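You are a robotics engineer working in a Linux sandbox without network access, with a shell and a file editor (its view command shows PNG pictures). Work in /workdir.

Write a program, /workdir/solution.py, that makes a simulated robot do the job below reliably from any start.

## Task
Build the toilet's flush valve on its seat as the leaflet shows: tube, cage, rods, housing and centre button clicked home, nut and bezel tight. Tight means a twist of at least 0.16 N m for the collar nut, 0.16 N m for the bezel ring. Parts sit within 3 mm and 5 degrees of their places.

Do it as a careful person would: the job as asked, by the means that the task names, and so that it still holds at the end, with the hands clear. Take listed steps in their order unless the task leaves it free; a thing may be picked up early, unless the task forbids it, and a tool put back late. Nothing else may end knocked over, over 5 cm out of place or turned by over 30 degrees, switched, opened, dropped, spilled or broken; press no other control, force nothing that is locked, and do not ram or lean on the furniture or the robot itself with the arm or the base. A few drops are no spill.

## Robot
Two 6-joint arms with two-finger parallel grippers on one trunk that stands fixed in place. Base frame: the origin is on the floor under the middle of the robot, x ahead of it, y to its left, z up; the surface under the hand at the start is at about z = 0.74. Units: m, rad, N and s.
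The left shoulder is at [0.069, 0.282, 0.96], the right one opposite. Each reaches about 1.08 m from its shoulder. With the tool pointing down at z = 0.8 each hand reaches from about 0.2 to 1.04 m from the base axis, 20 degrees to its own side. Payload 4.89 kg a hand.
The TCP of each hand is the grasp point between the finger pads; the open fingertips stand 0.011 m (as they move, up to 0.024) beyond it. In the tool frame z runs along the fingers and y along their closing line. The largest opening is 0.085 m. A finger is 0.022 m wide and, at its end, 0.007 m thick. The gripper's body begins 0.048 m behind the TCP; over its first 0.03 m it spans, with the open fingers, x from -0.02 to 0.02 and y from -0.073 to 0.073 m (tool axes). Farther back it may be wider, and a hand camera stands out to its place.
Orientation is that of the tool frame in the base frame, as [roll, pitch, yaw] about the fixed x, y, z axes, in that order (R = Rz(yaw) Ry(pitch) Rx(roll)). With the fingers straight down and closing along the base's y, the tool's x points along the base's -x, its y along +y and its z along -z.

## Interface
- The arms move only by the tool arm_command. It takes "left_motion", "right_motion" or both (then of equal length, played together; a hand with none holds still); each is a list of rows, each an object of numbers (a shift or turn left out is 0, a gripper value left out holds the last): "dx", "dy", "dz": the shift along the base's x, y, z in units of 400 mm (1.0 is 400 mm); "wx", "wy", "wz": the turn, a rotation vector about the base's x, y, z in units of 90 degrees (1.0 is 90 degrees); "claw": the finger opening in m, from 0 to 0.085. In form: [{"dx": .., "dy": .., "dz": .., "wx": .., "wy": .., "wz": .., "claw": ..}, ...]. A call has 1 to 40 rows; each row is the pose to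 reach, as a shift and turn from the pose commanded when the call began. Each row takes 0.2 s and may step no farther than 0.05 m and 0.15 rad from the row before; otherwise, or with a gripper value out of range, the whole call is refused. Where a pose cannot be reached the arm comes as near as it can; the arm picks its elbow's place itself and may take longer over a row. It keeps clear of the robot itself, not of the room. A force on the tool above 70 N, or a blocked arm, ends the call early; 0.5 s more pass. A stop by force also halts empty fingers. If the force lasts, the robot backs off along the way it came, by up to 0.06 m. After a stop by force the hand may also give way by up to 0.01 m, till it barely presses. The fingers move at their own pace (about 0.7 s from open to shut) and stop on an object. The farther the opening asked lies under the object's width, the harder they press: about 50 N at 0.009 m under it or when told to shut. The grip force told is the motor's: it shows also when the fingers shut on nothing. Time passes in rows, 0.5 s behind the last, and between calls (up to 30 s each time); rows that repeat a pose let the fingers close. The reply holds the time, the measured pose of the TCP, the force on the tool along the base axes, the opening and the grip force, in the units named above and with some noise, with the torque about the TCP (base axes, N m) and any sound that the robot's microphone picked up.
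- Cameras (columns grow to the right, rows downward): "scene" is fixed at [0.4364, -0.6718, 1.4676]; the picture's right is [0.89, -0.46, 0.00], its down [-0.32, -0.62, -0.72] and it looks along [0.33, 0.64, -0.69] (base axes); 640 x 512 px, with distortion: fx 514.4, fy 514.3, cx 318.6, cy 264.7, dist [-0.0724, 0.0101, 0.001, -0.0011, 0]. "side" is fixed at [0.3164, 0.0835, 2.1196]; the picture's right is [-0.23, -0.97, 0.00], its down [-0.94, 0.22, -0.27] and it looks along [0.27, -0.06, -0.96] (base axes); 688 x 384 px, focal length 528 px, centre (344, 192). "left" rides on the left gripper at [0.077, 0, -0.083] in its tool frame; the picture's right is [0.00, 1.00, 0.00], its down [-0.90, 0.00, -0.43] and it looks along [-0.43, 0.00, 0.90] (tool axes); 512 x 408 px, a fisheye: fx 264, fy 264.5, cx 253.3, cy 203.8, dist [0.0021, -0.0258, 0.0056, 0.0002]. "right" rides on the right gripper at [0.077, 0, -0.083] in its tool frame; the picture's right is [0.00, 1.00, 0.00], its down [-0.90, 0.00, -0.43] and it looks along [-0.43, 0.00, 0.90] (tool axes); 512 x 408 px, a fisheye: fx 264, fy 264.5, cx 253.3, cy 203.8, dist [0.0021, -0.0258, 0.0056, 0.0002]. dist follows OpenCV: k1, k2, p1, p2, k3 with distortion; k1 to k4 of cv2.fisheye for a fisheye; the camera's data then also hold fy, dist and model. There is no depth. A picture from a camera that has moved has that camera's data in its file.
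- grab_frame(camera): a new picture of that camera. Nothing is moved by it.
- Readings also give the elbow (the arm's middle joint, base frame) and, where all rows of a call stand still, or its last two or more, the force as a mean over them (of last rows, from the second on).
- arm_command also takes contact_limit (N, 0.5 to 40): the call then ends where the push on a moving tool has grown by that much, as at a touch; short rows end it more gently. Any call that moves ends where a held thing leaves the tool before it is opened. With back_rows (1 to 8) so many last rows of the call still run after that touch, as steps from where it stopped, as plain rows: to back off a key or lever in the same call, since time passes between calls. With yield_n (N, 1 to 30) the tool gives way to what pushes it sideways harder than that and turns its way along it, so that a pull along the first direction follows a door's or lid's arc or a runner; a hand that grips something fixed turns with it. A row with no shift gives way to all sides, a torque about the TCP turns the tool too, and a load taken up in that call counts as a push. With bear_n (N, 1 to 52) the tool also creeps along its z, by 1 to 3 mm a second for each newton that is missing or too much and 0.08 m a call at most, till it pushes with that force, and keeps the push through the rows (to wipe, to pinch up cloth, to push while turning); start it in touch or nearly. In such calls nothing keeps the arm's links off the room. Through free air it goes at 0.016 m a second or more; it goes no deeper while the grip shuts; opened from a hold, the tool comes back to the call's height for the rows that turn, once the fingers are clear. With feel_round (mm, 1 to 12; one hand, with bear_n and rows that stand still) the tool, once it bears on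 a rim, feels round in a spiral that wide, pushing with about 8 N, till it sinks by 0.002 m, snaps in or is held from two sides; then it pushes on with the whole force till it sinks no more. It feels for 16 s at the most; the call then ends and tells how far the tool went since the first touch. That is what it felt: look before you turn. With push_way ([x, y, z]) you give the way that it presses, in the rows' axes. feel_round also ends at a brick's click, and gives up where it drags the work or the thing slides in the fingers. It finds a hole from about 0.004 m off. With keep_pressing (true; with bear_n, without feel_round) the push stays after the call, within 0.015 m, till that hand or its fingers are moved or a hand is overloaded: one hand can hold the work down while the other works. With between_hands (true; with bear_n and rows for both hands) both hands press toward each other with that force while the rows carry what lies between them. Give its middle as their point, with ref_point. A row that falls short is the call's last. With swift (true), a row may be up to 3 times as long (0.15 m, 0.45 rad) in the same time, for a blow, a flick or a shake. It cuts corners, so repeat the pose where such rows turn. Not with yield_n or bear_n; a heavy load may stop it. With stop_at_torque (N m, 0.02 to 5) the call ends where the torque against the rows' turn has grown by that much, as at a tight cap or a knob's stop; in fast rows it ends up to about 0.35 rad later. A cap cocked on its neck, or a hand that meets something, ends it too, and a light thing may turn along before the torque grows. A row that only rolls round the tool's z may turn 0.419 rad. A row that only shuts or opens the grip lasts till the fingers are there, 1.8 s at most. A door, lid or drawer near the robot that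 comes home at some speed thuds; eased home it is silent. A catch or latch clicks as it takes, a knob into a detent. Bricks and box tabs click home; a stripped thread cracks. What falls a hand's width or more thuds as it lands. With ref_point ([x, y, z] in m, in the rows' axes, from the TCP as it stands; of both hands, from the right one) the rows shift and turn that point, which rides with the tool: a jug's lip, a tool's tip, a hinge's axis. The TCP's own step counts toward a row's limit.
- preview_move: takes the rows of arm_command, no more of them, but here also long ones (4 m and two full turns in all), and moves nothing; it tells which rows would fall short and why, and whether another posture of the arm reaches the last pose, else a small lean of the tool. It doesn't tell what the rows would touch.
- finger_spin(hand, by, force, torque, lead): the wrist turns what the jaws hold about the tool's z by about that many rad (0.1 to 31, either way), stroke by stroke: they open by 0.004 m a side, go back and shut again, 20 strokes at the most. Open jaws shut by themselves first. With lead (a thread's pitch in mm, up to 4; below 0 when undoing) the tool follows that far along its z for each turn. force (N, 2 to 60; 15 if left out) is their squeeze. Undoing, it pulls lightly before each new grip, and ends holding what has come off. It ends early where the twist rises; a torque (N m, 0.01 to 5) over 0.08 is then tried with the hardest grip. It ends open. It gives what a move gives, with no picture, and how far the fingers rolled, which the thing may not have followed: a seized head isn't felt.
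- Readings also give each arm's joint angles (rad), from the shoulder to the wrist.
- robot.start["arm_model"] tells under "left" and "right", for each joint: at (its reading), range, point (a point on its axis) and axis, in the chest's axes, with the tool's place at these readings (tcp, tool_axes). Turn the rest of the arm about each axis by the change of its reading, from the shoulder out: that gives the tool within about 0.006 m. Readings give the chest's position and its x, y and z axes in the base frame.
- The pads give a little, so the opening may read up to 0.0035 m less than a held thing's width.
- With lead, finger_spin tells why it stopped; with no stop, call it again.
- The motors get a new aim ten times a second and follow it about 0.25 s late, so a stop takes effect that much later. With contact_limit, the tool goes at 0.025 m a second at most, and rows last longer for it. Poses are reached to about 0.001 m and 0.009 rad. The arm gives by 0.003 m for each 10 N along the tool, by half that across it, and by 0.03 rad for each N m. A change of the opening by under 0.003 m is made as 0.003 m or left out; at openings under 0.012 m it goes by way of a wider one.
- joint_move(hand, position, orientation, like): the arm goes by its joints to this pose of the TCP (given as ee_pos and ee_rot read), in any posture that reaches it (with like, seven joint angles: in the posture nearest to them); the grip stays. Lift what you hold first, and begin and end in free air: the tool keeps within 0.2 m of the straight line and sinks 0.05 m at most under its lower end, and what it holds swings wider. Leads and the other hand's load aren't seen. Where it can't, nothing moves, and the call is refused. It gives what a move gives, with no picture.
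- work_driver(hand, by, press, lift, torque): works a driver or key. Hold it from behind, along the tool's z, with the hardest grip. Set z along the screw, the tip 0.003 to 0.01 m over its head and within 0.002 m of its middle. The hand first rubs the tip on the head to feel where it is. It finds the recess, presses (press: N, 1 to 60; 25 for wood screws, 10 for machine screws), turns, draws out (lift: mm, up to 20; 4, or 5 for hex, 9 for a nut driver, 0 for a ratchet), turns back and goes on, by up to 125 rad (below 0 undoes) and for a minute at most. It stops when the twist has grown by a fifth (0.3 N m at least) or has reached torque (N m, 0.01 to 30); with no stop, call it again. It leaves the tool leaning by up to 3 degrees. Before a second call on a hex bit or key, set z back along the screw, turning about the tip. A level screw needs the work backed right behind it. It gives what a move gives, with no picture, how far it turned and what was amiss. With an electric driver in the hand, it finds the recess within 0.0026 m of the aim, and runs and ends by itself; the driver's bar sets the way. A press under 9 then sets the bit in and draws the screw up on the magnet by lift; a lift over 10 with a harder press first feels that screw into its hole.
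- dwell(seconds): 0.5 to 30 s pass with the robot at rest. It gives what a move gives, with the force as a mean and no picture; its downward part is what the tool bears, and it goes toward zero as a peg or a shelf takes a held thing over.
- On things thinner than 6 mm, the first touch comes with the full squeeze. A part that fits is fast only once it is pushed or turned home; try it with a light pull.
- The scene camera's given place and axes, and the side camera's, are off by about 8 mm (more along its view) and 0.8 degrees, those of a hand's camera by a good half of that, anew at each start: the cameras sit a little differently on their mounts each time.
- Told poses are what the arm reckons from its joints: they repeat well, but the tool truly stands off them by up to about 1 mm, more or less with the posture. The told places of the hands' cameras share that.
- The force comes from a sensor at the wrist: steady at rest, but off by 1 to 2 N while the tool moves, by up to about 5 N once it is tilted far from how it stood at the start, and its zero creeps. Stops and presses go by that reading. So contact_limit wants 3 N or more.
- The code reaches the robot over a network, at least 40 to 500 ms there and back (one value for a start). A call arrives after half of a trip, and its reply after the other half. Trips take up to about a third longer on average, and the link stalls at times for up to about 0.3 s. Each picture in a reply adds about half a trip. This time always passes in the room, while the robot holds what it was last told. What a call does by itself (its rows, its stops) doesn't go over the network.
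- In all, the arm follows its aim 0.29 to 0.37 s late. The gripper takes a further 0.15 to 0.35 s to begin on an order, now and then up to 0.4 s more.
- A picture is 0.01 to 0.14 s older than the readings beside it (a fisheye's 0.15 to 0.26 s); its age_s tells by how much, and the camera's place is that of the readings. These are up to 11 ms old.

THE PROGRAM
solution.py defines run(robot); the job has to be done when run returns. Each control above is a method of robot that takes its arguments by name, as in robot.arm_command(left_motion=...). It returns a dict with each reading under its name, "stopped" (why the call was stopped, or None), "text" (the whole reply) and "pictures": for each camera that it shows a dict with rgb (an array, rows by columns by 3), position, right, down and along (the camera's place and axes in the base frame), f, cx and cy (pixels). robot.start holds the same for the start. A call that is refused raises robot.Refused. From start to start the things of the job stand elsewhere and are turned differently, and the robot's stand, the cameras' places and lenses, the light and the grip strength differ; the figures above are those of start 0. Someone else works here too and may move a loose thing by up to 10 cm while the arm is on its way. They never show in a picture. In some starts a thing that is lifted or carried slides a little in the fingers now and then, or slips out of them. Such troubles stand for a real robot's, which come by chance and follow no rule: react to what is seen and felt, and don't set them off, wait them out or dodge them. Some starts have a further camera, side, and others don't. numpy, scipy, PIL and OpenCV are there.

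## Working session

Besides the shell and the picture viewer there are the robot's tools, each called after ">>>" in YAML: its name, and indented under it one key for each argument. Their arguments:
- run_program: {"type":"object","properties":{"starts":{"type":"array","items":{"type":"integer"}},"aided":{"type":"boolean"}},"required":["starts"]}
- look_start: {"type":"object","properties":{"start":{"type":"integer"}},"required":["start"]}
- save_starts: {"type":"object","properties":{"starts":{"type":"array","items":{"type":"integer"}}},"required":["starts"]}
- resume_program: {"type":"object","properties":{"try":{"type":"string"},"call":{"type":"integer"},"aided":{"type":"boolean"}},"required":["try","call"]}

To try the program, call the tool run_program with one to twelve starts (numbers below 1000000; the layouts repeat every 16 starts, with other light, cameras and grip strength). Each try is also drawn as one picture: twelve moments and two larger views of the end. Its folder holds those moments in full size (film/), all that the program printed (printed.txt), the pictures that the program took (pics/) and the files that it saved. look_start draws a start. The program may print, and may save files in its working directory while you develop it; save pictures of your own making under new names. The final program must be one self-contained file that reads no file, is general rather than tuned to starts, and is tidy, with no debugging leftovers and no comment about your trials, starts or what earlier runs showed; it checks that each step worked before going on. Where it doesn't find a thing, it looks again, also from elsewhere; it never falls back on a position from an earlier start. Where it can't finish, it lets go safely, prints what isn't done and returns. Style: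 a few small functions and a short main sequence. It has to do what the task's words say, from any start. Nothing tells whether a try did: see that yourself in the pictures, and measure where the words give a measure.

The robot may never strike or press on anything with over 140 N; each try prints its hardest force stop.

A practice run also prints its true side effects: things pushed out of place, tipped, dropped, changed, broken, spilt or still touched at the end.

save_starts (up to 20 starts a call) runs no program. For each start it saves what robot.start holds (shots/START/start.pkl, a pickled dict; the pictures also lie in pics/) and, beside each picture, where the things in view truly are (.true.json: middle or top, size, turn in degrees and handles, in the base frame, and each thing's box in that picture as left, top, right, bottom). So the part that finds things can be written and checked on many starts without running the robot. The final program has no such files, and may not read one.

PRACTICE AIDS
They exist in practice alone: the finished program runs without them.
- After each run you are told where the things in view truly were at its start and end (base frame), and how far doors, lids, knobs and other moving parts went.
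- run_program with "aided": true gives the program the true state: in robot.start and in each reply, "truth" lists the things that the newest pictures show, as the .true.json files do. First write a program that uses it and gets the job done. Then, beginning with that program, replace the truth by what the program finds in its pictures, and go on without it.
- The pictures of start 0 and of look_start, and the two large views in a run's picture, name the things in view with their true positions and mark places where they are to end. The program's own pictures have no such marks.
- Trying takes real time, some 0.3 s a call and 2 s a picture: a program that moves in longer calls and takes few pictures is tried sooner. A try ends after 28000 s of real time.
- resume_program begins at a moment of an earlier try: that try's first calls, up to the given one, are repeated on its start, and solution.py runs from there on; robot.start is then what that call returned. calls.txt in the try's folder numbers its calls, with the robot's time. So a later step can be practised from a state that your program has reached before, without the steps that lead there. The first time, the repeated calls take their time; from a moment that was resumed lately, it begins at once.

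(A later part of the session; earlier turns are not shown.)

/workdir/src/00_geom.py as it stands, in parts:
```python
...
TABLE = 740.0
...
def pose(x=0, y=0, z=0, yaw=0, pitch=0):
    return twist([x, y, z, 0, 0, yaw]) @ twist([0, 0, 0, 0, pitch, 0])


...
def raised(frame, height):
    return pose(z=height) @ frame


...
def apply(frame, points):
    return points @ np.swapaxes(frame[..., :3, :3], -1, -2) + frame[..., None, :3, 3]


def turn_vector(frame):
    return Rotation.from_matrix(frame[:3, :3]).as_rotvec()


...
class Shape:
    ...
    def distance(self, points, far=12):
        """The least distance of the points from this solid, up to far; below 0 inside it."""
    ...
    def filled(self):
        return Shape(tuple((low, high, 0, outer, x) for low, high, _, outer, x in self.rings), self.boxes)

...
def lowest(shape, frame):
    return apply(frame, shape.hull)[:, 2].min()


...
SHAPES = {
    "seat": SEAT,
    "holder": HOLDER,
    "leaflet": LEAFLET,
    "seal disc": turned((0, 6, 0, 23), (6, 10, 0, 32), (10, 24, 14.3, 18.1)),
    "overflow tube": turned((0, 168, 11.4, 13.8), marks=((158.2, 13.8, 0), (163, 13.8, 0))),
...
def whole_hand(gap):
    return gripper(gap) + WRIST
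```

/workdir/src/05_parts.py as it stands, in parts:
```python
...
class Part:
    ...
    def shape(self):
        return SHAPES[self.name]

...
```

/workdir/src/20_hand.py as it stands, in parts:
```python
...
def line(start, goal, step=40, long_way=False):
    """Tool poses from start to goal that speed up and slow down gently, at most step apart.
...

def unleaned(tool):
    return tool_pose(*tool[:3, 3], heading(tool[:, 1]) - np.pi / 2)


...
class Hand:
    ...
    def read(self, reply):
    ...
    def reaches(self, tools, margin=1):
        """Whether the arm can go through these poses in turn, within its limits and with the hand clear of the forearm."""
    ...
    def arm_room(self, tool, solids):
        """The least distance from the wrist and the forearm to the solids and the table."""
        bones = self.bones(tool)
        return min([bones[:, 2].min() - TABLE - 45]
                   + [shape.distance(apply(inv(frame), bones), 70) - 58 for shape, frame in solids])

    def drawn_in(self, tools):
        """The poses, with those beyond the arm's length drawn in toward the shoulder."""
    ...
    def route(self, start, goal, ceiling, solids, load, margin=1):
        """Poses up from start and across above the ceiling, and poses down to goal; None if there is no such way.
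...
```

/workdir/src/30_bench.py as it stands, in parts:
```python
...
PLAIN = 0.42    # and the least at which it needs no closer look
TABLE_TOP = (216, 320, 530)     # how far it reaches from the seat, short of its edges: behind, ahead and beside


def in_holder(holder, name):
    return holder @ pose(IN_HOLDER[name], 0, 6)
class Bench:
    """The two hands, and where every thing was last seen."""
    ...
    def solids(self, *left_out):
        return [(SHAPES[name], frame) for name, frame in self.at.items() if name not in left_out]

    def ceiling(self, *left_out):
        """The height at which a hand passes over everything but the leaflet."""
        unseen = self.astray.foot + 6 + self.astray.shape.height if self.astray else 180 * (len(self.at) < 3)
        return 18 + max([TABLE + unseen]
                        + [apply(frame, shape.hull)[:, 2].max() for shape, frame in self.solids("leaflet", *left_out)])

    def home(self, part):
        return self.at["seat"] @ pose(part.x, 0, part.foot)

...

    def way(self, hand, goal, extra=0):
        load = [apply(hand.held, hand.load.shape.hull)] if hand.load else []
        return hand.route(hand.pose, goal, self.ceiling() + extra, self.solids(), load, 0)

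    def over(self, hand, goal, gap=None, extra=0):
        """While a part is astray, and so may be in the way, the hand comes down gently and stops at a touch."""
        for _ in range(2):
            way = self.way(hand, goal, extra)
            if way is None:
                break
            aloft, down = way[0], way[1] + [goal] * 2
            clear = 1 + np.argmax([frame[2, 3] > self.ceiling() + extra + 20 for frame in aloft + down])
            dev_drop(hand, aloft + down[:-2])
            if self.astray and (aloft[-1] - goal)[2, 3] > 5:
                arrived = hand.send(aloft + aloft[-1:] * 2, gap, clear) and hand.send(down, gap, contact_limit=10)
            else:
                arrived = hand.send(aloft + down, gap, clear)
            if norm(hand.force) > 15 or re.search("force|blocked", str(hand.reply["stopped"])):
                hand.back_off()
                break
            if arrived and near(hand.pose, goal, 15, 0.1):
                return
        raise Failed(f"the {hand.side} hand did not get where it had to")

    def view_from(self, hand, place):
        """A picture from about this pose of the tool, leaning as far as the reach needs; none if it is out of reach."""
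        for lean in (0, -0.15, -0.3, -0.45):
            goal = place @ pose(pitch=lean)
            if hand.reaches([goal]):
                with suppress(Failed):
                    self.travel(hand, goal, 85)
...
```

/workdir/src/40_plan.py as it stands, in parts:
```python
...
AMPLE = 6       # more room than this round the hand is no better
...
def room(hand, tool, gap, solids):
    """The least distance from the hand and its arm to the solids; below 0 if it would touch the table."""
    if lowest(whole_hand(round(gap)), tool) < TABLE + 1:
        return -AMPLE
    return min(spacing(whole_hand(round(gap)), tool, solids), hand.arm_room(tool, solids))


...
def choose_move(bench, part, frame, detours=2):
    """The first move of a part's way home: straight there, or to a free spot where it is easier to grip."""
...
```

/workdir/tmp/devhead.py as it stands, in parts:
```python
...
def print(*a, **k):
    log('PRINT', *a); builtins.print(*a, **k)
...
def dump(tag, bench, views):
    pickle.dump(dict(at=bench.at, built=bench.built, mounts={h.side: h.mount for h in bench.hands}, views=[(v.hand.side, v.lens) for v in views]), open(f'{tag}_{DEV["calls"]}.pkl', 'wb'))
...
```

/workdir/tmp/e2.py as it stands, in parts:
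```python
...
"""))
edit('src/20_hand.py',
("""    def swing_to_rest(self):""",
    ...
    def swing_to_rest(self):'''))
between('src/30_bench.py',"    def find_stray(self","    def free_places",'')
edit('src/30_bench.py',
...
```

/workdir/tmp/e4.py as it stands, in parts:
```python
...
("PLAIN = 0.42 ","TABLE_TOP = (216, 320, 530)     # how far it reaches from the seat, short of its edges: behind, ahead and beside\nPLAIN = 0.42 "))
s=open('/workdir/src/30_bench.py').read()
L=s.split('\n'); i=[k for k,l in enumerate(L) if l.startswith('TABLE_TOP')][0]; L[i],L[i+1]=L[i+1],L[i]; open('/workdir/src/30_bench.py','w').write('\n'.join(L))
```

View /workdir/tmp/m16.png

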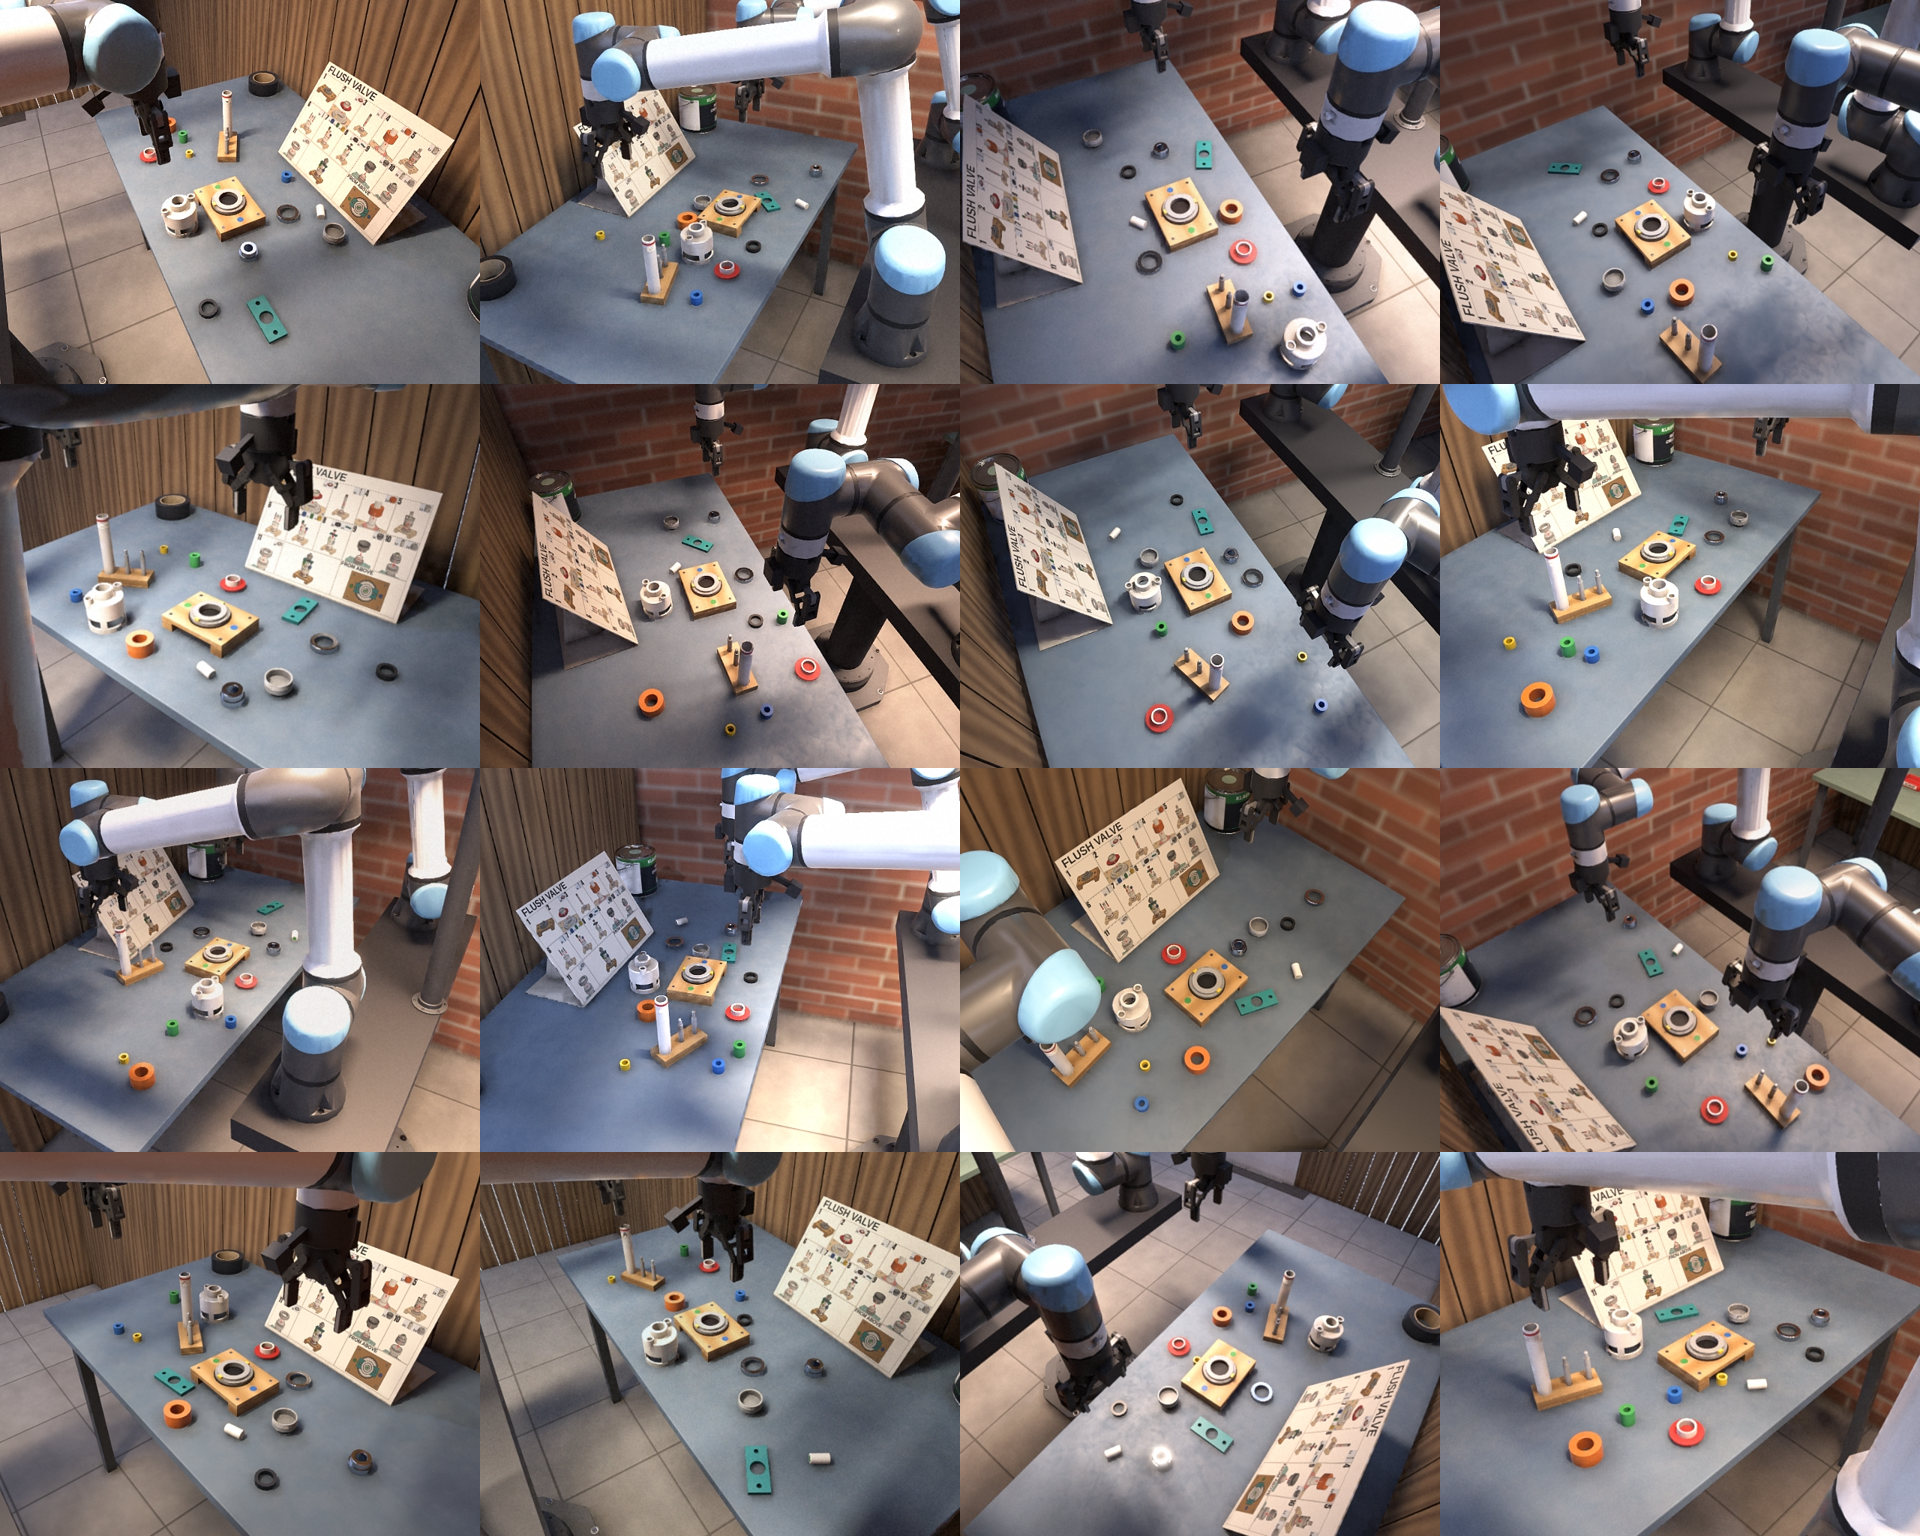

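```bash
cd /workdir && rm -rf tmp/src_039 && cp -r src tmp/src_039 && python - <<'E'
p='src/20_hand.py'; s=open(p).read()
s=s.replace('''def unleaned(tool):''','''def stepped(frames, step=35):
    """The poses after the first, with more put in where two are over a step apart."""
    return [pose(*(a - b)[:3, 3] * share) @ b for a, b in zip(frames, frames[1:])
            for share in np.linspace(1, 0, 2 + int(norm((a - b)[:3, 3]) / step))[1:]]


def unleaned(tool):''')
open(p,'w').write(s)
p='src/30_bench.py'; s=open(p).read()
s=s.replace('''TABLE_TOP = (216, 320, 530)     # how far it reaches from the seat, short of its edges: behind, ahead and beside
''','''TABLE_TOP = (216, 320, 530)     # how far it reaches from the seat, short of its edges: behind, ahead and beside
LOW = 55        # a load passes this high over the table and its small parts
STEEP = 3       # and climbs at this slope before anything taller
''')
s=s.replace('''    def way(self, hand, goal, extra=0):
        load = [apply(hand.held, hand.load.shape.hull)] if hand.load else []
        return hand.route(hand.pose, goal, self.ceiling() + extra, self.solids(), load, 0)
''','''    def way(self, hand, goal, extra=0):
        load = [apply(hand.held, hand.load.shape.hull)] if hand.load else []
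        low = load and set(SHAPES) - set(self.at) == {hand.load.name} and self.low_way(hand, goal, load)
        return low or hand.route(hand.pose, goal, self.ceiling() + extra, self.solids(), load, 0)

    def low_way(self, hand, goal, load):
        """A route close over the table, from which a load has not far to fall; None if there is no room for it."""
        hull = np.vstack([whole_hand(round(hand.gap)).hull, *load])
        for long_way in (False, True):
            across = self.skimming([hand.pose] + line(hand.pose, goal, 30, long_way), hull)
            aloft, down = hand.drawn_in(line(hand.pose, across[0]) + stepped(across)), hand.drawn_in(line(across[-1], goal))
            if (hand.reaches(aloft[2:] + down, 0)
                    and all(room(hand, frame, hand.gap, self.solids()) > AMPLE for frame in hand.drawn_in(across))):
                return aloft, down

    def skimming(self, frames, hull):
        """The poses, each as low as the points that ride on it may pass.

        They keep wide of what is built, wider of what is loose and may have been moved, and high where no part stood.
        """
        points = apply(np.array(frames), hull)
        beyond = np.min([norm(points[..., :2] - place, axis=-1) for place in self.places], axis=0) - 100
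        heights = [TABLE + LOW + STEEP * np.maximum(beyond, 0)]
        for name in set(self.at) - {"leaflet"}:
            own = apply(self.at[name], SHAPES[name].hull)
            middle = own[:, :2].mean(0)
            wide = norm(own[:, :2] - middle, axis=1).max() + (45 if name in ("seat", *self.built) else 130)
            heights.append(own[:, 2].max() + 18 - STEEP * np.maximum(norm(points[..., :2] - middle, axis=-1) - wide, 0))
        return list(map(raised, frames, (np.minimum(np.max(heights, axis=0), self.ceiling()) - points[..., 2]).max(1)))
''')
open(p,'w').write(s)
E
cat > tmp/low.py <<'E'
import sys; sys.path.insert(0,'/workdir')
import glob,types,pickle,time,itertools,numpy as np
def load(d,name):
    src=''.join(open(f).read() for f in sorted(glob.glob(d+'/*.py')))
    m=types.ModuleType(name); sys.modules[name]=m; exec(compile(src,name,'exec'),m.__dict__); m.say=lambda *a:None; return m
N=load('/workdir/src','new')
def bench(S,i):
    b=S.Bench(types.SimpleNamespace(start=pickle.load(open(f'/workdir/shots/{i}/start.pkl','rb'))))
    b.at=pickle.load(open(f'/workdir/tmp/at{i}.pkl','rb'))
    spots=[f[:2,3] for n,f in b.at.items() if n!='leaflet']; b.places=[(a+c)/2 for a,c in itertools.combinations_with_replacement(spots,2)]
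    return b
rec=[]
for i in map(int,sys.argv[1:]):
    b=bench(N,i)
    for p in N.PARTS:
        for k in range(3):
            c=N.choose_move(b,p,b.at[p.name])
            h=c.hand; src=b.at.pop(p.name)
            h.load,h.held,h.gap=c.part,N.inv(c.grip),c.part.width-0.5
            h.pose=N.raised(src@c.grip,25)
            goal=N.raised(c.goal,c.part.way+N.HOVER if c.part.mate else 25)@c.grip
            rec.append(dict(i=i,name=p.name,part={k:getattr(c.part,k) for k in c.part.__dataclass_fields__},side=h.side,grip=c.grip,start=h.pose,goal=goal,at=dict(b.at),built=list(b.built),places=b.places))
            h.load=None
            if c.part.mate: break
            b.at[p.name]=c.goal
        b.at[p.name]=b.home(p); b.built.append(p.name)
    print(i,flush=True)
pickle.dump(rec,open(f'/workdir/tmp/carries_{sys.argv[1]}.pkl','wb'))
E
(python tmp/low.py 0 1 2 3 4 5 6 7 > /dev/null & python tmp/low.py 8 9 10 11 12 13 14 15 >/dev/null; wait); ls -la tmp/carries*
```

```text
-rw-r--r-- 1 agent agent 198436 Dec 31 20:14 tmp/carries_0.pkl
-rw-r--r-- 1 agent agent 195954 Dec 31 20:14 tmp/carries_8.pkl
```

```bash
cd /workdir && cat > tmp/low2.py <<'E'
import sys; sys.path.insert(0,'/workdir')
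import glob,types,pickle,time,itertools,numpy as np
from scipy.spatial.transform import Rotation, Slerp
def load(d,name):
    src=''.join(open(f).read() for f in sorted(glob.glob(d+'/*.py')))
    m=types.ModuleType(name); sys.modules[name]=m; exec(compile(src,name,'exec'),m.__dict__); m.say=lambda *a:None; return m
N=load('/workdir/src','new'); norm=np.linalg.norm
def lagged(fr,tau=0.3,dt=0.05):
    fr=np.array(list(fr)+[fr[-1]]*4); t=np.arange(len(fr))*0.2; ts=np.arange(0,t[-1],dt)
    P=np.stack([np.interp(ts,t,fr[:,k,3]) for k in range(3)],1); R=Slerp(t,Rotation.from_matrix(fr[:,:3,:3]))(ts)
    p,r=P[0].copy(),R[0]; out=[]
    for q,s in zip(P,R):
        a=min(dt/tau,1); p=p+a*(q-p); r=Rotation.from_rotvec(a*(s*r.inv()).as_rotvec())*r
        f=np.eye(4); f[:3,:3]=r.as_matrix(); f[:3,3]=p; out.append(f)
    return out
def clear(h,fr,solids):
    hull=np.vstack([N.whole_hand(round(h.gap)).hull,N.apply(h.held,h.load.shape.hull)])
    best=(99,'')
    for n,f in solids.items():
        pts=N.apply(np.linalg.inv(f)@np.array(fr),hull).reshape(-1,3)
        best=min(best,(N.SHAPES[n].filled.distance(pts,60),n))
    return best
rows=[]
for rec in pickle.load(open(f'/workdir/tmp/carries_{sys.argv[1]}.pkl','rb')):
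    b=N.Bench(types.SimpleNamespace(start=pickle.load(open(f'/workdir/shots/{rec["i"]}/start.pkl','rb'))))
    b.at,b.built,b.places=rec['at'],rec['built'],rec['places']
    h=b.hands[rec['side']=='right']; h.load=N.Part(**rec['part']); h.held=np.linalg.inv(rec['grip']); h.gap=h.load.width-0.5; h.pose=rec['start']
    ld=[N.apply(h.held,h.load.shape.hull)]
    t=time.time(); low=b.low_way(h,rec['goal'],ld); t=time.time()-t
    flat=h.route(h.pose,rec['goal'],b.ceiling(),b.solids(),ld,0)
    r=dict(i=rec['i'],name=rec['name'],mate=bool(h.load.mate),t=t,low=low is not None)
    for tag,w in (('l',low or flat),('f',flat)):
        fr=[h.pose]+w[0]+w[1]
        z=np.array([N.lowest(h.load.shape,f@h.held) for f in fr])-N.TABLE
        xy=np.array([(f@h.held)[:2,3] for f in fr])-b.at['seat'][:2,3]
        edge=np.minimum(np.minimum(xy[:,0]+230,340-xy[:,0]),550-abs(xy[:,1]))
        r[tag+'n']=len(fr); r[tag+'high']=int((z>120).sum()); r[tag+'edge']=edge[z>120].min() if (z>120).any() else 300
        r[tag+'step']=max(norm((a-c)[:3,3]) for a,c in zip(fr,fr[1:])); r[tag+'turn']=max(norm(N.turn_vector(a@np.linalg.inv(c))) for a,c in zip(fr,fr[1:]))
        lg=[f for f in lagged(fr)[::2] if norm((f-h.pose)[:2,3])+100*norm(N.turn_vector(f@np.linalg.inv(h.pose)))>6 and norm((f-rec['goal'])[:2,3])>6] or [fr[len(w[0])]]
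        r[tag+'clear']=clear(h,lg,b.at); r[tag+'arm']=min(h.arm_room(f,b.solids()) for f in lg[::2])
        r[tag+'z']=z
    rows.append(r)
pickle.dump(rows,open(f'/workdir/tmp/lowres_{sys.argv[1]}.pkl','wb'))
E
cat > tmp/low3.py <<'E'
import pickle,numpy as np
R=sum((pickle.load(open(f'/workdir/tmp/lowres_{k}.pkl','rb')) for k in (0,8)),[])
print(len(R),'low found',sum(r['low'] for r in R),'max t',round(max(r['t'] for r in R),2),'step',max(r['lstep'] for r in R),'turn',max(r['lturn'] for r in R))
for n in dict.fromkeys(r['name'] for r in R):
    q=[r for r in R if r['name']==n]
    m=lambda k:round(float(np.mean([r[k] for r in q])),1)
    print(f'{n:15s}',len(q),'low',sum(r['low'] for r in q),'rows',m('fn'),m('ln'),'high',m('fhigh'),m('lhigh'),'edge',m('fedge'),m('ledge'),'min edge',round(min(r['fedge'] for r in q)),round(min(r['ledge'] for r in q)),'clear',min((round(r['fclear'][0]),r['fclear'][1]) for r in q),min((round(r['lclear'][0]),r['lclear'][1]) for r in q),'arm',round(min(r['farm'] for r in q)),round(min(r['larm'] for r in q)))
for r in R:
    if r['low'] and (r['lclear'][0]<11 or r['larm']<6): print(r['i'],r['name'],r['mate'],r['fclear'],r['lclear'],round(r['farm']),round(r['larm']))
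E
(python tmp/low2.py 0 & python tmp/low2.py 8; wait); python tmp/low3.py
```

```text
243 low found 242 max t 0.48 step 35.419423815031 turn 0.13482010246781345
seal disc       16 low 16 rows 26.0 22.1 high 18.0 3.4 edge 130.5 249.4 min edge 71 71 clear (60, 'bezel ring') (18, 'seat') arm 12 12
overflow tube   16 low 16 rows 22.4 24.8 high 0.0 0.0 edge 300.0 300.0 min edge 300 300 clear (18, 'valve cage') (17, 'second rod') arm 12 12
ring float      16 low 15 rows 31.8 33.6 high 26.8 23.1 edge 138.6 145.3 min edge 68 68 clear (18, 'overflow tube') (15, 'overflow tube') arm 12 12
valve cage      16 low 16 rows 26.7 26.8 high 21.7 16.5 edge 159.3 183.6 min edge 86 94 clear (18, 'overflow tube') (15, 'overflow tube') arm 12 12
first rod       16 low 16 rows 32.2 30.7 high 27.2 14.9 edge 218.4 227.7 min edge 168 207 clear (28, 'overflow tube') (27, 'overflow tube') arm 12 12
second rod      16 low 16 rows 31.0 30.1 high 26.0 17.4 edge 218.0 226.7 min edge 174 209 clear (18, 'overflow tube') (14, 'overflow tube') arm 12 12
slider weight   16 low 16 rows 29.4 30.4 high 24.4 16.8 edge 138.1 183.9 min edge 47 125 clear (14, 'overflow tube') (15, 'overflow tube') arm 12 12
stop collar     16 low 16 rows 29.2 28.3 high 24.2 13.4 edge 138.8 204.4 min edge 61 157 clear (20, 'overflow tube') (20, 'overflow tube') arm 12 12
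small float     16 low 16 rows 29.0 27.1 high 24.0 12.6 edge 153.6 212.9 min edge 51 155 clear (20, 'overflow tube') (21, 'overflow tube') arm 12 12
top bridge      17 low 17 rows 32.1 30.6 high 26.8 18.9 edge 160.8 187.4 min edge 90 115 clear (18, 'overflow tube') (15, 'overflow tube') arm 12 12
collar nut      16 low 16 rows 24.2 26.2 high 19.2 16.1 edge 153.9 181.5 min edge 66 93 clear (18, 'overflow tube') (16, 'overflow tube') arm 12 12
button housing  16 low 16 rows 25.0 27.1 high 20.0 18.3 edge 194.6 207.2 min edge 119 119 clear (18, 'overflow tube') (17, 'overflow tube') arm 12 12
ring button     16 low 16 rows 26.2 29.6 high 21.2 17.2 edge 155.8 188.7 min edge 82 104 clear (18, 'button housing') (15, 'button housing') arm 12 12
centre button   18 low 18 rows 56.6 51.0 high 51.0 32.7 edge 133.2 173.3 min edge 36 86 clear (18, 'ring button') (16, 'ring button') arm 12 12
bezel ring      16 low 16 rows 24.2 27.5 high 19.2 19.3 edge 185.4 199.3 min edge 84 84 clear (18, 'centre button') (16, 'centre button') arm 12 12
```

```bash
cd /workdir && python - <<'E'
import pickle,numpy as np
np.set_printoptions(linewidth=220)
R=sum((pickle.load(open(f'/workdir/tmp/lowres_{k}.pkl','rb')) for k in (0,8)),[])
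for n in ('centre button','ring float','collar nut','bezel ring','valve cage'):
    for r in [r for r in R if r['name']==n][:6]:
        print(n,r['i'],r['mate'],(r['lz']/10).round().astype(int))
E
python - <<'E'
import pickle,numpy as np
for i in range(16):
    at=pickle.load(open(f'/workdir/tmp/at{i}.pkl','rb')); s=at['seat'][:2,3]
    print(i,s.round(),{n[:9]:tuple((f[:2,3]-s).round().astype(int).tolist()) for n,f in at.items() if n in('valve cage','ring float','centre button','collar nut','bezel ring')})
E
```

```text
centre button 0 False [ 2  3  5  6  6  6  6  8 10 12 14 16 18 20 22 22 23 24 24 24 23 22 20 18 16 14 12 10  7  6  6  6  6  6  6  6  6  6  6  5  3  2]
centre button 0 True [ 2  4  6  9 10 10  9  9  8  7  6  6  6  6  6  5  6  6  6  5  5  6  6  6  6  6  7  8 10 12 14 17 18 21 22 25 27 27 27 27 27 27 27 27 27 27 27 27 27 27]
centre button 1 True [ 2  3  5  6  6  6  6  5  6  6  6  6  6  7  8  9 10 12 13 13 13 13 14 15 16 17 19 20 21 21 21 22 23 24 26 26 27 27 27 27 27 27 27 27 27 27 27 27 27 27 27 27 27 27 27 27 27 27 27 27 27 27]
centre button 2 True [ 2  3  5  7 10 14 16 19 21 21 21 21 21 21 21 21 21 21 21 21 21 22 22 22 22 22 22 23 23 24 24 24 25 25 25 25 26 26 27 27 27 27 27 27 27 27 27 27 27 27 27 27 27 27 27 27 27 27 27 27 27 27 27 27 27 27]
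centre button 3 True [ 2  4  6  7  7  8  9 10 11 12 13 13 13 13 14 15 15 16 18 18 19 22 23 24 26 27 27 27 27 27 27 27 27 27 27 27 27 27 27]
centre button 4 True [ 2  3  5  8 11 14 16 17 17 17 18 18 18 19 20 20 20 20 20 20 20 21 22 24 24 25 27 27 27 27 27 27 27 27 27 27 27 27 27 27 27 27 27 27 27 27 27 27 27 27 27 27 27 27 27 27 27 27 27]
ring float 0 True [ 2  3  5  8 11 14 15 16 16 16 16 16 16 16 16 15 14 12 11 11 11 11 11 11 13 14 17 21 22 24 24 24 24 24 24 24 24 24 24]
ring float 1 True [ 2  3  6  9 11 12 12 14 17 20 22 23 24 24 24 24 24 24 24 24 24 24 24]
ring float 2 True [ 2  3  5  7 10 13 16 19 22 23 24 24 24 24 24 24 24 24 24 24 24 24 24 24 24 24 24 24 24 24 24 24 24 24 24 24 24 24 24 24 24 24 24 24 24 24 24 24 24 24 24 24 24 24 24 24 24 24 24 24 24 24 24 24 24 24 24 24 24 24 24 24 24
 24 24]
ring float 3 True [ 2  3  5  8 10 11 11 11 11 11 11 11 14 16 19 21 24 24 24 24 24 24 24 24 24 24]
ring float 4 True [ 2  3  5  8 11 14 16 17 17 18 20 21 21 21 22 22 22 22 22 24 24 24 24 24 24 24 24 24 24 24 24 24 24 24]
ring float 5 True [ 2  3  5  8 11 13 15 16 16 16 16 16 16 14 13 11 11 11 11 11 11 13 15 17 19 22 24 24 24 24 24 24 24 24 24 24]
collar nut 0 True [ 2  3  5  6  6  6  6  6  6  6  6  6  8 10 13 16 18 20 21 23 24 24 24 24 24 24 24 24 24]
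collar nut 1 True [ 2  4  6  9 10 10 11 14 16 17 19 21 21 22 24 24 24 24 24 24 24 24 24 24]
collar nut 2 True [ 2  3  5  6  6  7 10 12 14 15 16 18 21 22 23 24 24 24 24 24 24 24 24 24]
collar nut 3 True [ 2  3  5  8 12 14 17 17 18 20 21 21 21 23 24 24 24 24 24 24 24 24 24 24]
collar nut 4 True [ 2  3  5  6  6  6  6  6  6  6  6  6  6  6  6  8 11 13 15 17 19 21 22 23 24 24 24 24 24 24 24 24 24]
collar nut 5 True [ 2  3  6  8  9  9 11 13 16 19 21 22 24 24 24 24 24 24 24 24 24 24]
bezel ring 0 True [ 2  3  5  8 12 14 17 17 18 18 19 21 23 25 27 28 28 28 28 28 28 28 28 28 28 27]
bezel ring 1 True [ 2  3  5  6  6  6  6  8 10 12 14 16 19 21 23 26 27 28 28 28 28 28 28 28 28 28 27]
bezel ring 2 True [ 2  3  6  8 12 15 17 18 18 20 21 23 24 27 28 28 28 28 28 28 28 28 28 28 28 27]
bezel ring 3 True [ 2  3  5  6  6  6  6  6  6  6  7  9 11 14 16 18 20 21 23 24 27 28 28 28 28 28 28 28 28 28 27]
bezel ring 4 True [ 2  3  5  6  6  6  6  6  6  8 10 12 14 16 18 20 22 23 25 27 28 28 28 28 28 28 28 28 28 27]
bezel ring 5 True [ 2  3  5  8 11 15 18 20 20 21 21 21 23 27 28 28 28 28 28 28 28 28 28 28 28 27]
valve cage 0 True [ 2  3  6  9 12 14 15 16 17 19 21 24 24 24 24 24 24 24 24 24 24 24 24 24 24]
valve cage 1 True [ 2  3  5  8 10 11 11 11 11 11 11 14 16 19 22 24 24 24 24 24 24 24 24 24 24 24]
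valve cage 2 True [ 2  3  5  8 10 11 11 11 11 11 11 11 11 11 11 11 11 11 11 11 11 14 16 19 21 23 24 24 24 24 24 24 24 24 24 24]
valve cage 3 True [ 2  3  5  8 11 13 13 14 16 18 21 24 24 24 24 24 24 24 24 24 24 24 24]
valve cage 4 True [ 2  3  5  7  8  8  9  9  9  9  9 11 13 16 19 21 24 24 24 24 24 24 24 24 24 24 24]
valve cage 5 True [ 2  4  6  8  9 10 12 15 16 18 20 22 24 24 24 24 24 24 24 24 24 24 24]
0 [720. -50.] {'ring floa': (-15, 431), 'collar nu': (-164, -238), 'bezel rin': (129, -83), 'centre bu': (198, -135), 'valve cag': (-128, 10)}
1 [570. 101.] {'ring floa': (89, 91), 'bezel rin': (1, -224), 'valve cag': (-2, 195), 'collar nu': (-121, 106), 'centre bu': (-188, -134)}
2 [620.   1.] {'ring floa': (-116, 46), 'collar nu': (73, -192), 'valve cag': (-91, 405), 'bezel rin': (116, 91), 'centre bu': (90, -9)}
3 [670.  99.] {'ring floa': (48, 188), 'collar nu': (102, -100), 'bezel rin': (-27, -266), 'valve cag': (-130, 33), 'centre bu': (143, -161)}
4 [620.  50.] {'ring floa': (-145, 61), 'valve cag': (-129, 188), 'centre bu': (-118, -109), 'collar nu': (104, -361), 'bezel rin': (103, -221)}
5 [619. -50.] {'ring floa': (224, 290), 'collar nu': (-95, 147), 'bezel rin': (-129, -25), 'valve cag': (148, 8), 'centre bu': (79, -110)}
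6 [669. 100.] {'ring floa': (-46, 168), 'collar nu': (-83, -316), 'bezel rin': (-146, 55), 'valve cag': (146, -16), 'centre bu': (161, -256)}
7 [720.  50.] {'ring floa': (-72, 474), 'centre bu': (154, -19), 'collar nu': (157, 152), 'valve cag': (-117, 157), 'bezel rin': (-65, -178)}
8 [520.  50.] {'ring floa': (-111, 480), 'collar nu': (185, 12), 'centre bu': (-142, -232), 'bezel rin': (143, -114), 'valve cag': (-99, 199)}
9 [720. -50.] {'collar nu': (-139, -62), 'centre bu': (141, -330), 'ring floa': (79, 160), 'bezel rin': (133, -184), 'valve cag': (140, 41)}
10 [ 620. -101.] {'ring floa': (-113, 154), 'collar nu': (-23, -309), 'valve cag': (75, 176), 'bezel rin': (-21, -443), 'centre bu': (-149, -186)}
11 [570. -50.] {'ring floa': (-152, 334), 'collar nu': (76, -175), 'centre bu': (-194, -208), 'bezel rin': (169, -191), 'valve cag': (126, -40)}
12 [ 670. -100.] {'ring floa': (-162, -11), 'bezel rin': (119, -89), 'centre bu': (-105, -102), 'valve cag': (158, 276), 'collar nu': (-130, -246)}
13 [670. -50.] {'ring floa': (-18, 166), 'centre bu': (-14, -445), 'collar nu': (105, -3), 'bezel rin': (16, -161), 'valve cag': (-144, -2)}
14 [720.   0.] {'ring floa': (-106, 170), 'collar nu': (-146, -231), 'valve cag': (173, 281), 'centre bu': (-69, -305), 'bezel rin': (119, 26)}
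15 [570.   0.] {'ring floa': (-42, 339), 'collar nu': (-155, -181), 'centre bu': (-144, -24), 'valve cag': (154, 101), 'bezel rin': (-65, -206)}
```

```bash
cd /workdir && cp src/30_bench.py tmp/30_bench_low1.py && sed -i 's/^STEEP = 3 /STEEP = 4 /; s/(45 if name in/(35 if name in/' src/30_bench.py && python - <<'E'
p='/workdir/src/30_bench.py'; s=open(p).read()
s=s.replace("beyond = np.min([norm(points[..., :2] - place, axis=-1) for place in self.places], axis=0) - 100",
"beyond = np.min([norm(np.maximum(points[..., :2] - place, (0, -np.inf)), axis=-1) for place in self.places], axis=0) - 100")
open(p,'w').write(s)
E
(python tmp/low2.py 0 & python tmp/low2.py 8; wait); python tmp/low3.py
```

```text
243 low found 242 max t 0.58 step 35.786327057930556 turn 0.13482010246781345
seal disc       16 low 16 rows 26.0 22.1 high 18.0 3.4 edge 130.5 249.4 min edge 71 71 clear (60, 'bezel ring') (18, 'seat') arm 12 12
overflow tube   16 low 16 rows 22.4 24.8 high 0.0 0.0 edge 300.0 300.0 min edge 300 300 clear (18, 'valve cage') (17, 'second rod') arm 12 12
ring float      16 low 15 rows 31.8 33.9 high 26.8 22.6 edge 138.6 147.9 min edge 68 70 clear (18, 'overflow tube') (14, 'overflow tube') arm 12 12
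valve cage      16 low 16 rows 26.7 26.9 high 21.7 15.2 edge 159.3 193.0 min edge 86 114 clear (18, 'overflow tube') (13, 'overflow tube') arm 12 12
first rod       16 low 16 rows 32.2 31.1 high 27.2 14.2 edge 218.4 228.1 min edge 168 212 clear (28, 'overflow tube') (25, 'overflow tube') arm 12 12
second rod      16 low 16 rows 31.0 29.8 high 26.0 16.4 edge 218.0 227.0 min edge 174 210 clear (18, 'overflow tube') (12, 'overflow tube') arm 12 12
slider weight   16 low 16 rows 29.4 30.4 high 24.4 16.1 edge 138.1 188.4 min edge 47 138 clear (14, 'overflow tube') (15, 'overflow tube') arm 12 12
stop collar     16 low 16 rows 29.2 28.2 high 24.2 12.6 edge 138.8 207.4 min edge 61 157 clear (20, 'overflow tube') (20, 'overflow tube') arm 12 12
small float     16 low 16 rows 29.0 27.0 high 24.0 11.8 edge 153.6 215.8 min edge 51 168 clear (20, 'overflow tube') (20, 'overflow tube') arm 12 12
top bridge      17 low 17 rows 32.1 30.9 high 26.8 17.8 edge 160.8 191.6 min edge 90 115 clear (18, 'overflow tube') (14, 'overflow tube') arm 12 12
collar nut      16 low 16 rows 24.2 26.6 high 19.2 15.6 edge 153.9 188.1 min edge 66 111 clear (18, 'overflow tube') (16, 'overflow tube') arm 12 12
button housing  16 low 16 rows 25.0 26.8 high 20.0 17.4 edge 194.6 208.9 min edge 119 119 clear (18, 'overflow tube') (16, 'overflow tube') arm 12 12
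ring button     16 low 16 rows 26.2 29.8 high 21.2 16.8 edge 155.8 191.5 min edge 82 104 clear (18, 'button housing') (14, 'button housing') arm 12 12
centre button   18 low 18 rows 56.6 50.8 high 51.0 31.3 edge 133.2 177.4 min edge 36 86 clear (18, 'ring button') (13, 'top bridge') arm 12 12
bezel ring      16 low 16 rows 24.2 27.6 high 19.2 18.7 edge 185.4 202.3 min edge 84 101 clear (18, 'centre button') (16, 'centre button') arm 12 12
```

```bash
cd /workdir && cp tmp/30_bench_low1.py src/30_bench.py && (python tmp/low2.py 0 & python tmp/low2.py 8; wait); python tmp/low3.py | head -1; python tmp/mkfinal.py && diff tmp/final_039.py solution.py; python -c "import solution" && cp solution.py tmp/final_040.py
```

```text
243 low found 242 max t 0.5 step 35.419423815031 turn 0.13482010246781345
undefined set()
unused {'run', '__init__', '__add__', '_'}
1593 lines; longest 130 over 130: 0
689a690,695
> def stepped(frames, step=35):
>     """The poses after the first, with more put in where two are over a step apart."""
>     return [pose(*(a - b)[:3, 3] * share) @ b for a, b in zip(frames, frames[1:])
>             for share in np.linspace(1, 0, 2 + int(norm((a - b)[:3, 3]) / step))[1:]]
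> 
> 
866a873,874
> LOW = 55        # a load passes this high over the table and its small parts
> STEEP = 3       # and climbs at this slope before anything taller
946c954,980
<         return hand.route(hand.pose, goal, self.ceiling() + extra, self.solids(), load, 0)
---
>         low = load and set(SHAPES) - set(self.at) == {hand.load.name} and self.low_way(hand, goal, load)
>         return low or hand.route(hand.pose, goal, self.ceiling() + extra, self.solids(), load, 0)
> 
>     def low_way(self, hand, goal, load):
>         """A route close over the table, from which a load has not far to fall; None if there is no room for it."""
>         hull = np.vstack([whole_hand(round(hand.gap)).hull, *load])
>         for long_way in (False, True):
>             across = self.skimming([hand.pose] + line(hand.pose, goal, 30, long_way), hull)
>             aloft, down = hand.drawn_in(line(hand.pose, across[0]) + stepped(across)), hand.drawn_in(line(across[-1], goal))
>             if (hand.reaches(aloft[2:] + down, 0)
>                     and all(room(hand, frame, hand.gap, self.solids()) > AMPLE for frame in hand.drawn_in(across))):
>                 return aloft, down
> 
>     def skimming(self, frames, hull):
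>         """The poses, each as low as the points that ride on it may pass.
> 
>         They keep wide of what is built, wider of what is loose and may have been moved, and high where no part stood.
>         """
>         points = apply(np.array(frames), hull)
>         beyond = np.min([norm(points[..., :2] - place, axis=-1) for place in self.places], axis=0) - 100
>         heights = [TABLE + LOW + STEEP * np.maximum(beyond, 0)]
>         for name in set(self.at) - {"leaflet"}:
>             own = apply(self.at[name], SHAPES[name].hull)
>             middle = own[:, :2].mean(0)
>             wide = norm(own[:, :2] - middle, axis=1).max() + (45 if name in ("seat", *self.built) else 130)
>             heights.append(own[:, 2].max() + 18 - STEEP * np.maximum(norm(points[..., :2] - middle, axis=-1) - wide, 0))
>         return list(map(raised, frames, (np.minimum(np.max(heights, axis=0), self.ceiling()) - points[..., 2]).max(1)))
```

>>> run_program:
  starts: [94,95]

```text
start 94: the program ran to its end; ended at 1409 s after 419 calls; force stops 0; side effects: none; picture: runs/040_start94/film.png
truly, at the start (base frame, m): seal disc middle [0.575, 0.012, 0.752], turned -89.0 degrees; ring float middle [0.613, 0.17, 0.755], turned 58.0 degrees; stop collar middle [0.646, 0.002, 0.748], turned 145.0 degrees; small float middle [0.626, 0.322, 0.756], turned 14.0 degrees; slider weight middle [0.657, 0.257, 0.751], turned -59.0 degrees; top bridge middle [0.8, -0.146, 0.745], turned -1.0 degrees; ring button middle [0.743, -0.265, 0.754], turned -81.0 degrees; overflow tube middle [0.74, 0.289, 0.83], turned -70.0 degrees; valve cage middle [0.893, 0.28, 0.786], turned -115.0 degrees; guide rod middle [0.757, 0.244, 0.787], turned -70.0 degrees;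 guide rod middle [0.772, 0.205, 0.787], turned -70.0 degrees; collar nut middle [0.574, -0.231, 0.746], turned -40.0 degrees; button housing middle [0.658, -0.136, 0.756], turned 180.0 degrees; centre button middle [0.642, -0.322, 0.75], turned -118.0 degrees; bezel ring middle [0.838, 0.026, 0.747], turned -46.0 degrees; parts holder middle [0.755, 0.25, 0.751], turned -70.0 degrees
truly, at the end (base frame, m): seal disc middle [0.72, -0.001, 0.796], turned -80.0 degrees; ring float middle [0.72, 0.0, 0.823], turned 83.0 degrees; stop collar middle [0.721, 0.037, 0.875], turned 71.0 degrees; small float middle [0.721, 0.037, 0.899], turned -60.0 degrees; slider weight middle [0.72, -0.037, 0.878], turned 16.0 degrees; top bridge middle [0.72, 0.0, 0.931], turned 90.0 degrees; ring button middle [0.72, -0.001, 0.98], turned -94.0 degrees; overflow tube middle [0.72, -0.001, 0.878], turned -98.0 degrees; valve cage middle [0.72, 0.0, 0.829], turned -91.0 degrees; guide rod middle [0.719, -0.037, 0.899], turned 15.0 degrees; guide rod middle [0.721, 0.037, 0.899], turned -109.0 degrees; collar nut middle [0.72, -0.001, 0.942], turned 21.0 degrees; button housing middle [0.72, -0.001, 0.966], turned 179.0 degrees; centre button middle [0.72, -0.001, 0.985], turned -61.0 degrees; bezel ring middle [0.72, -0.001, 0.978], turned -54.0 degrees
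Trying again: the ring button was not gripped.
The valve is built.

start 95: the program ran to its end; ended at 1319 s after 390 calls; force stops 0; side effects: none; picture: runs/040_start95/film.png
truly, at the start (base frame, m): seal disc middle [0.444, 0.18, 0.752], turned -158.0 degrees; ring float middle [0.529, 0.339, 0.755], turned -20.0 degrees; stop collar middle [0.498, 0.028, 0.748], turned -39.0 degrees; small float middle [0.544, 0.237, 0.756], turned -165.0 degrees; slider weight middle [0.528, 0.132, 0.751], turned 84.0 degrees; top bridge middle [0.741, -0.073, 0.745], turned -114.0 degrees; ring button middle [0.482, -0.3, 0.754], turned 167.0 degrees; overflow tube middle [0.702, 0.315, 0.83], turned -109.0 degrees; valve cage middle [0.724, 0.101, 0.786], turned 177.0 degrees; guide rod middle [0.686, 0.27, 0.787], turned -109.0 degrees; guide rod middle [0.672, 0.23, 0.787], turned -109.0 degrees; collar nut middle [0.415, -0.181, 0.746], turned 146.0 degrees; button housing middle [0.623, -0.164, 0.756], turned -112.0 degrees; centre button middle [0.438, -0.009, 0.75], turned 51.0 degrees; bezel ring middle [0.505, -0.205, 0.747], turned 13.0 degrees; parts holder middle [0.688, 0.275, 0.751], turned -109.0 degrees
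truly, at the end (base frame, m): seal disc middle [0.57, 0.0, 0.796], turned -167.0 degrees; ring float middle [0.57, -0.001, 0.823], turned 1.0 degrees; stop collar middle [0.571, 0.036, 0.875], turned -54.0 degrees; small float middle [0.57, 0.036, 0.899], turned 120.0 degrees; slider weight middle [0.569, -0.037, 0.878], turned 103.0 degrees; top bridge middle [0.57, 0.0, 0.931], turned -90.0 degrees; ring button middle [0.57, -0.001, 0.98], turned -167.0 degrees; overflow tube middle [0.57, 0.0, 0.878], turned -130.0 degrees; valve cage middle [0.57, 0.0, 0.829], turned -91.0 degrees; guide rod middle [0.57, -0.037, 0.899], turned -30.0 degrees; guide rod middle [0.57, 0.037, 0.899], turned 149.0 degrees; collar nut middle [0.57, 0.0, 0.942], turned -172.0 degrees; button housing middle [0.57, 0.0, 0.966], turned -100.0 degrees; centre button middle [0.57, 0.0, 0.985], turned 43.0 degrees; bezel ring middle [0.57, 0.0, 0.978], turned 33.0 degrees
Trying again: the valve cage is not where it was.
The valve is built.
```

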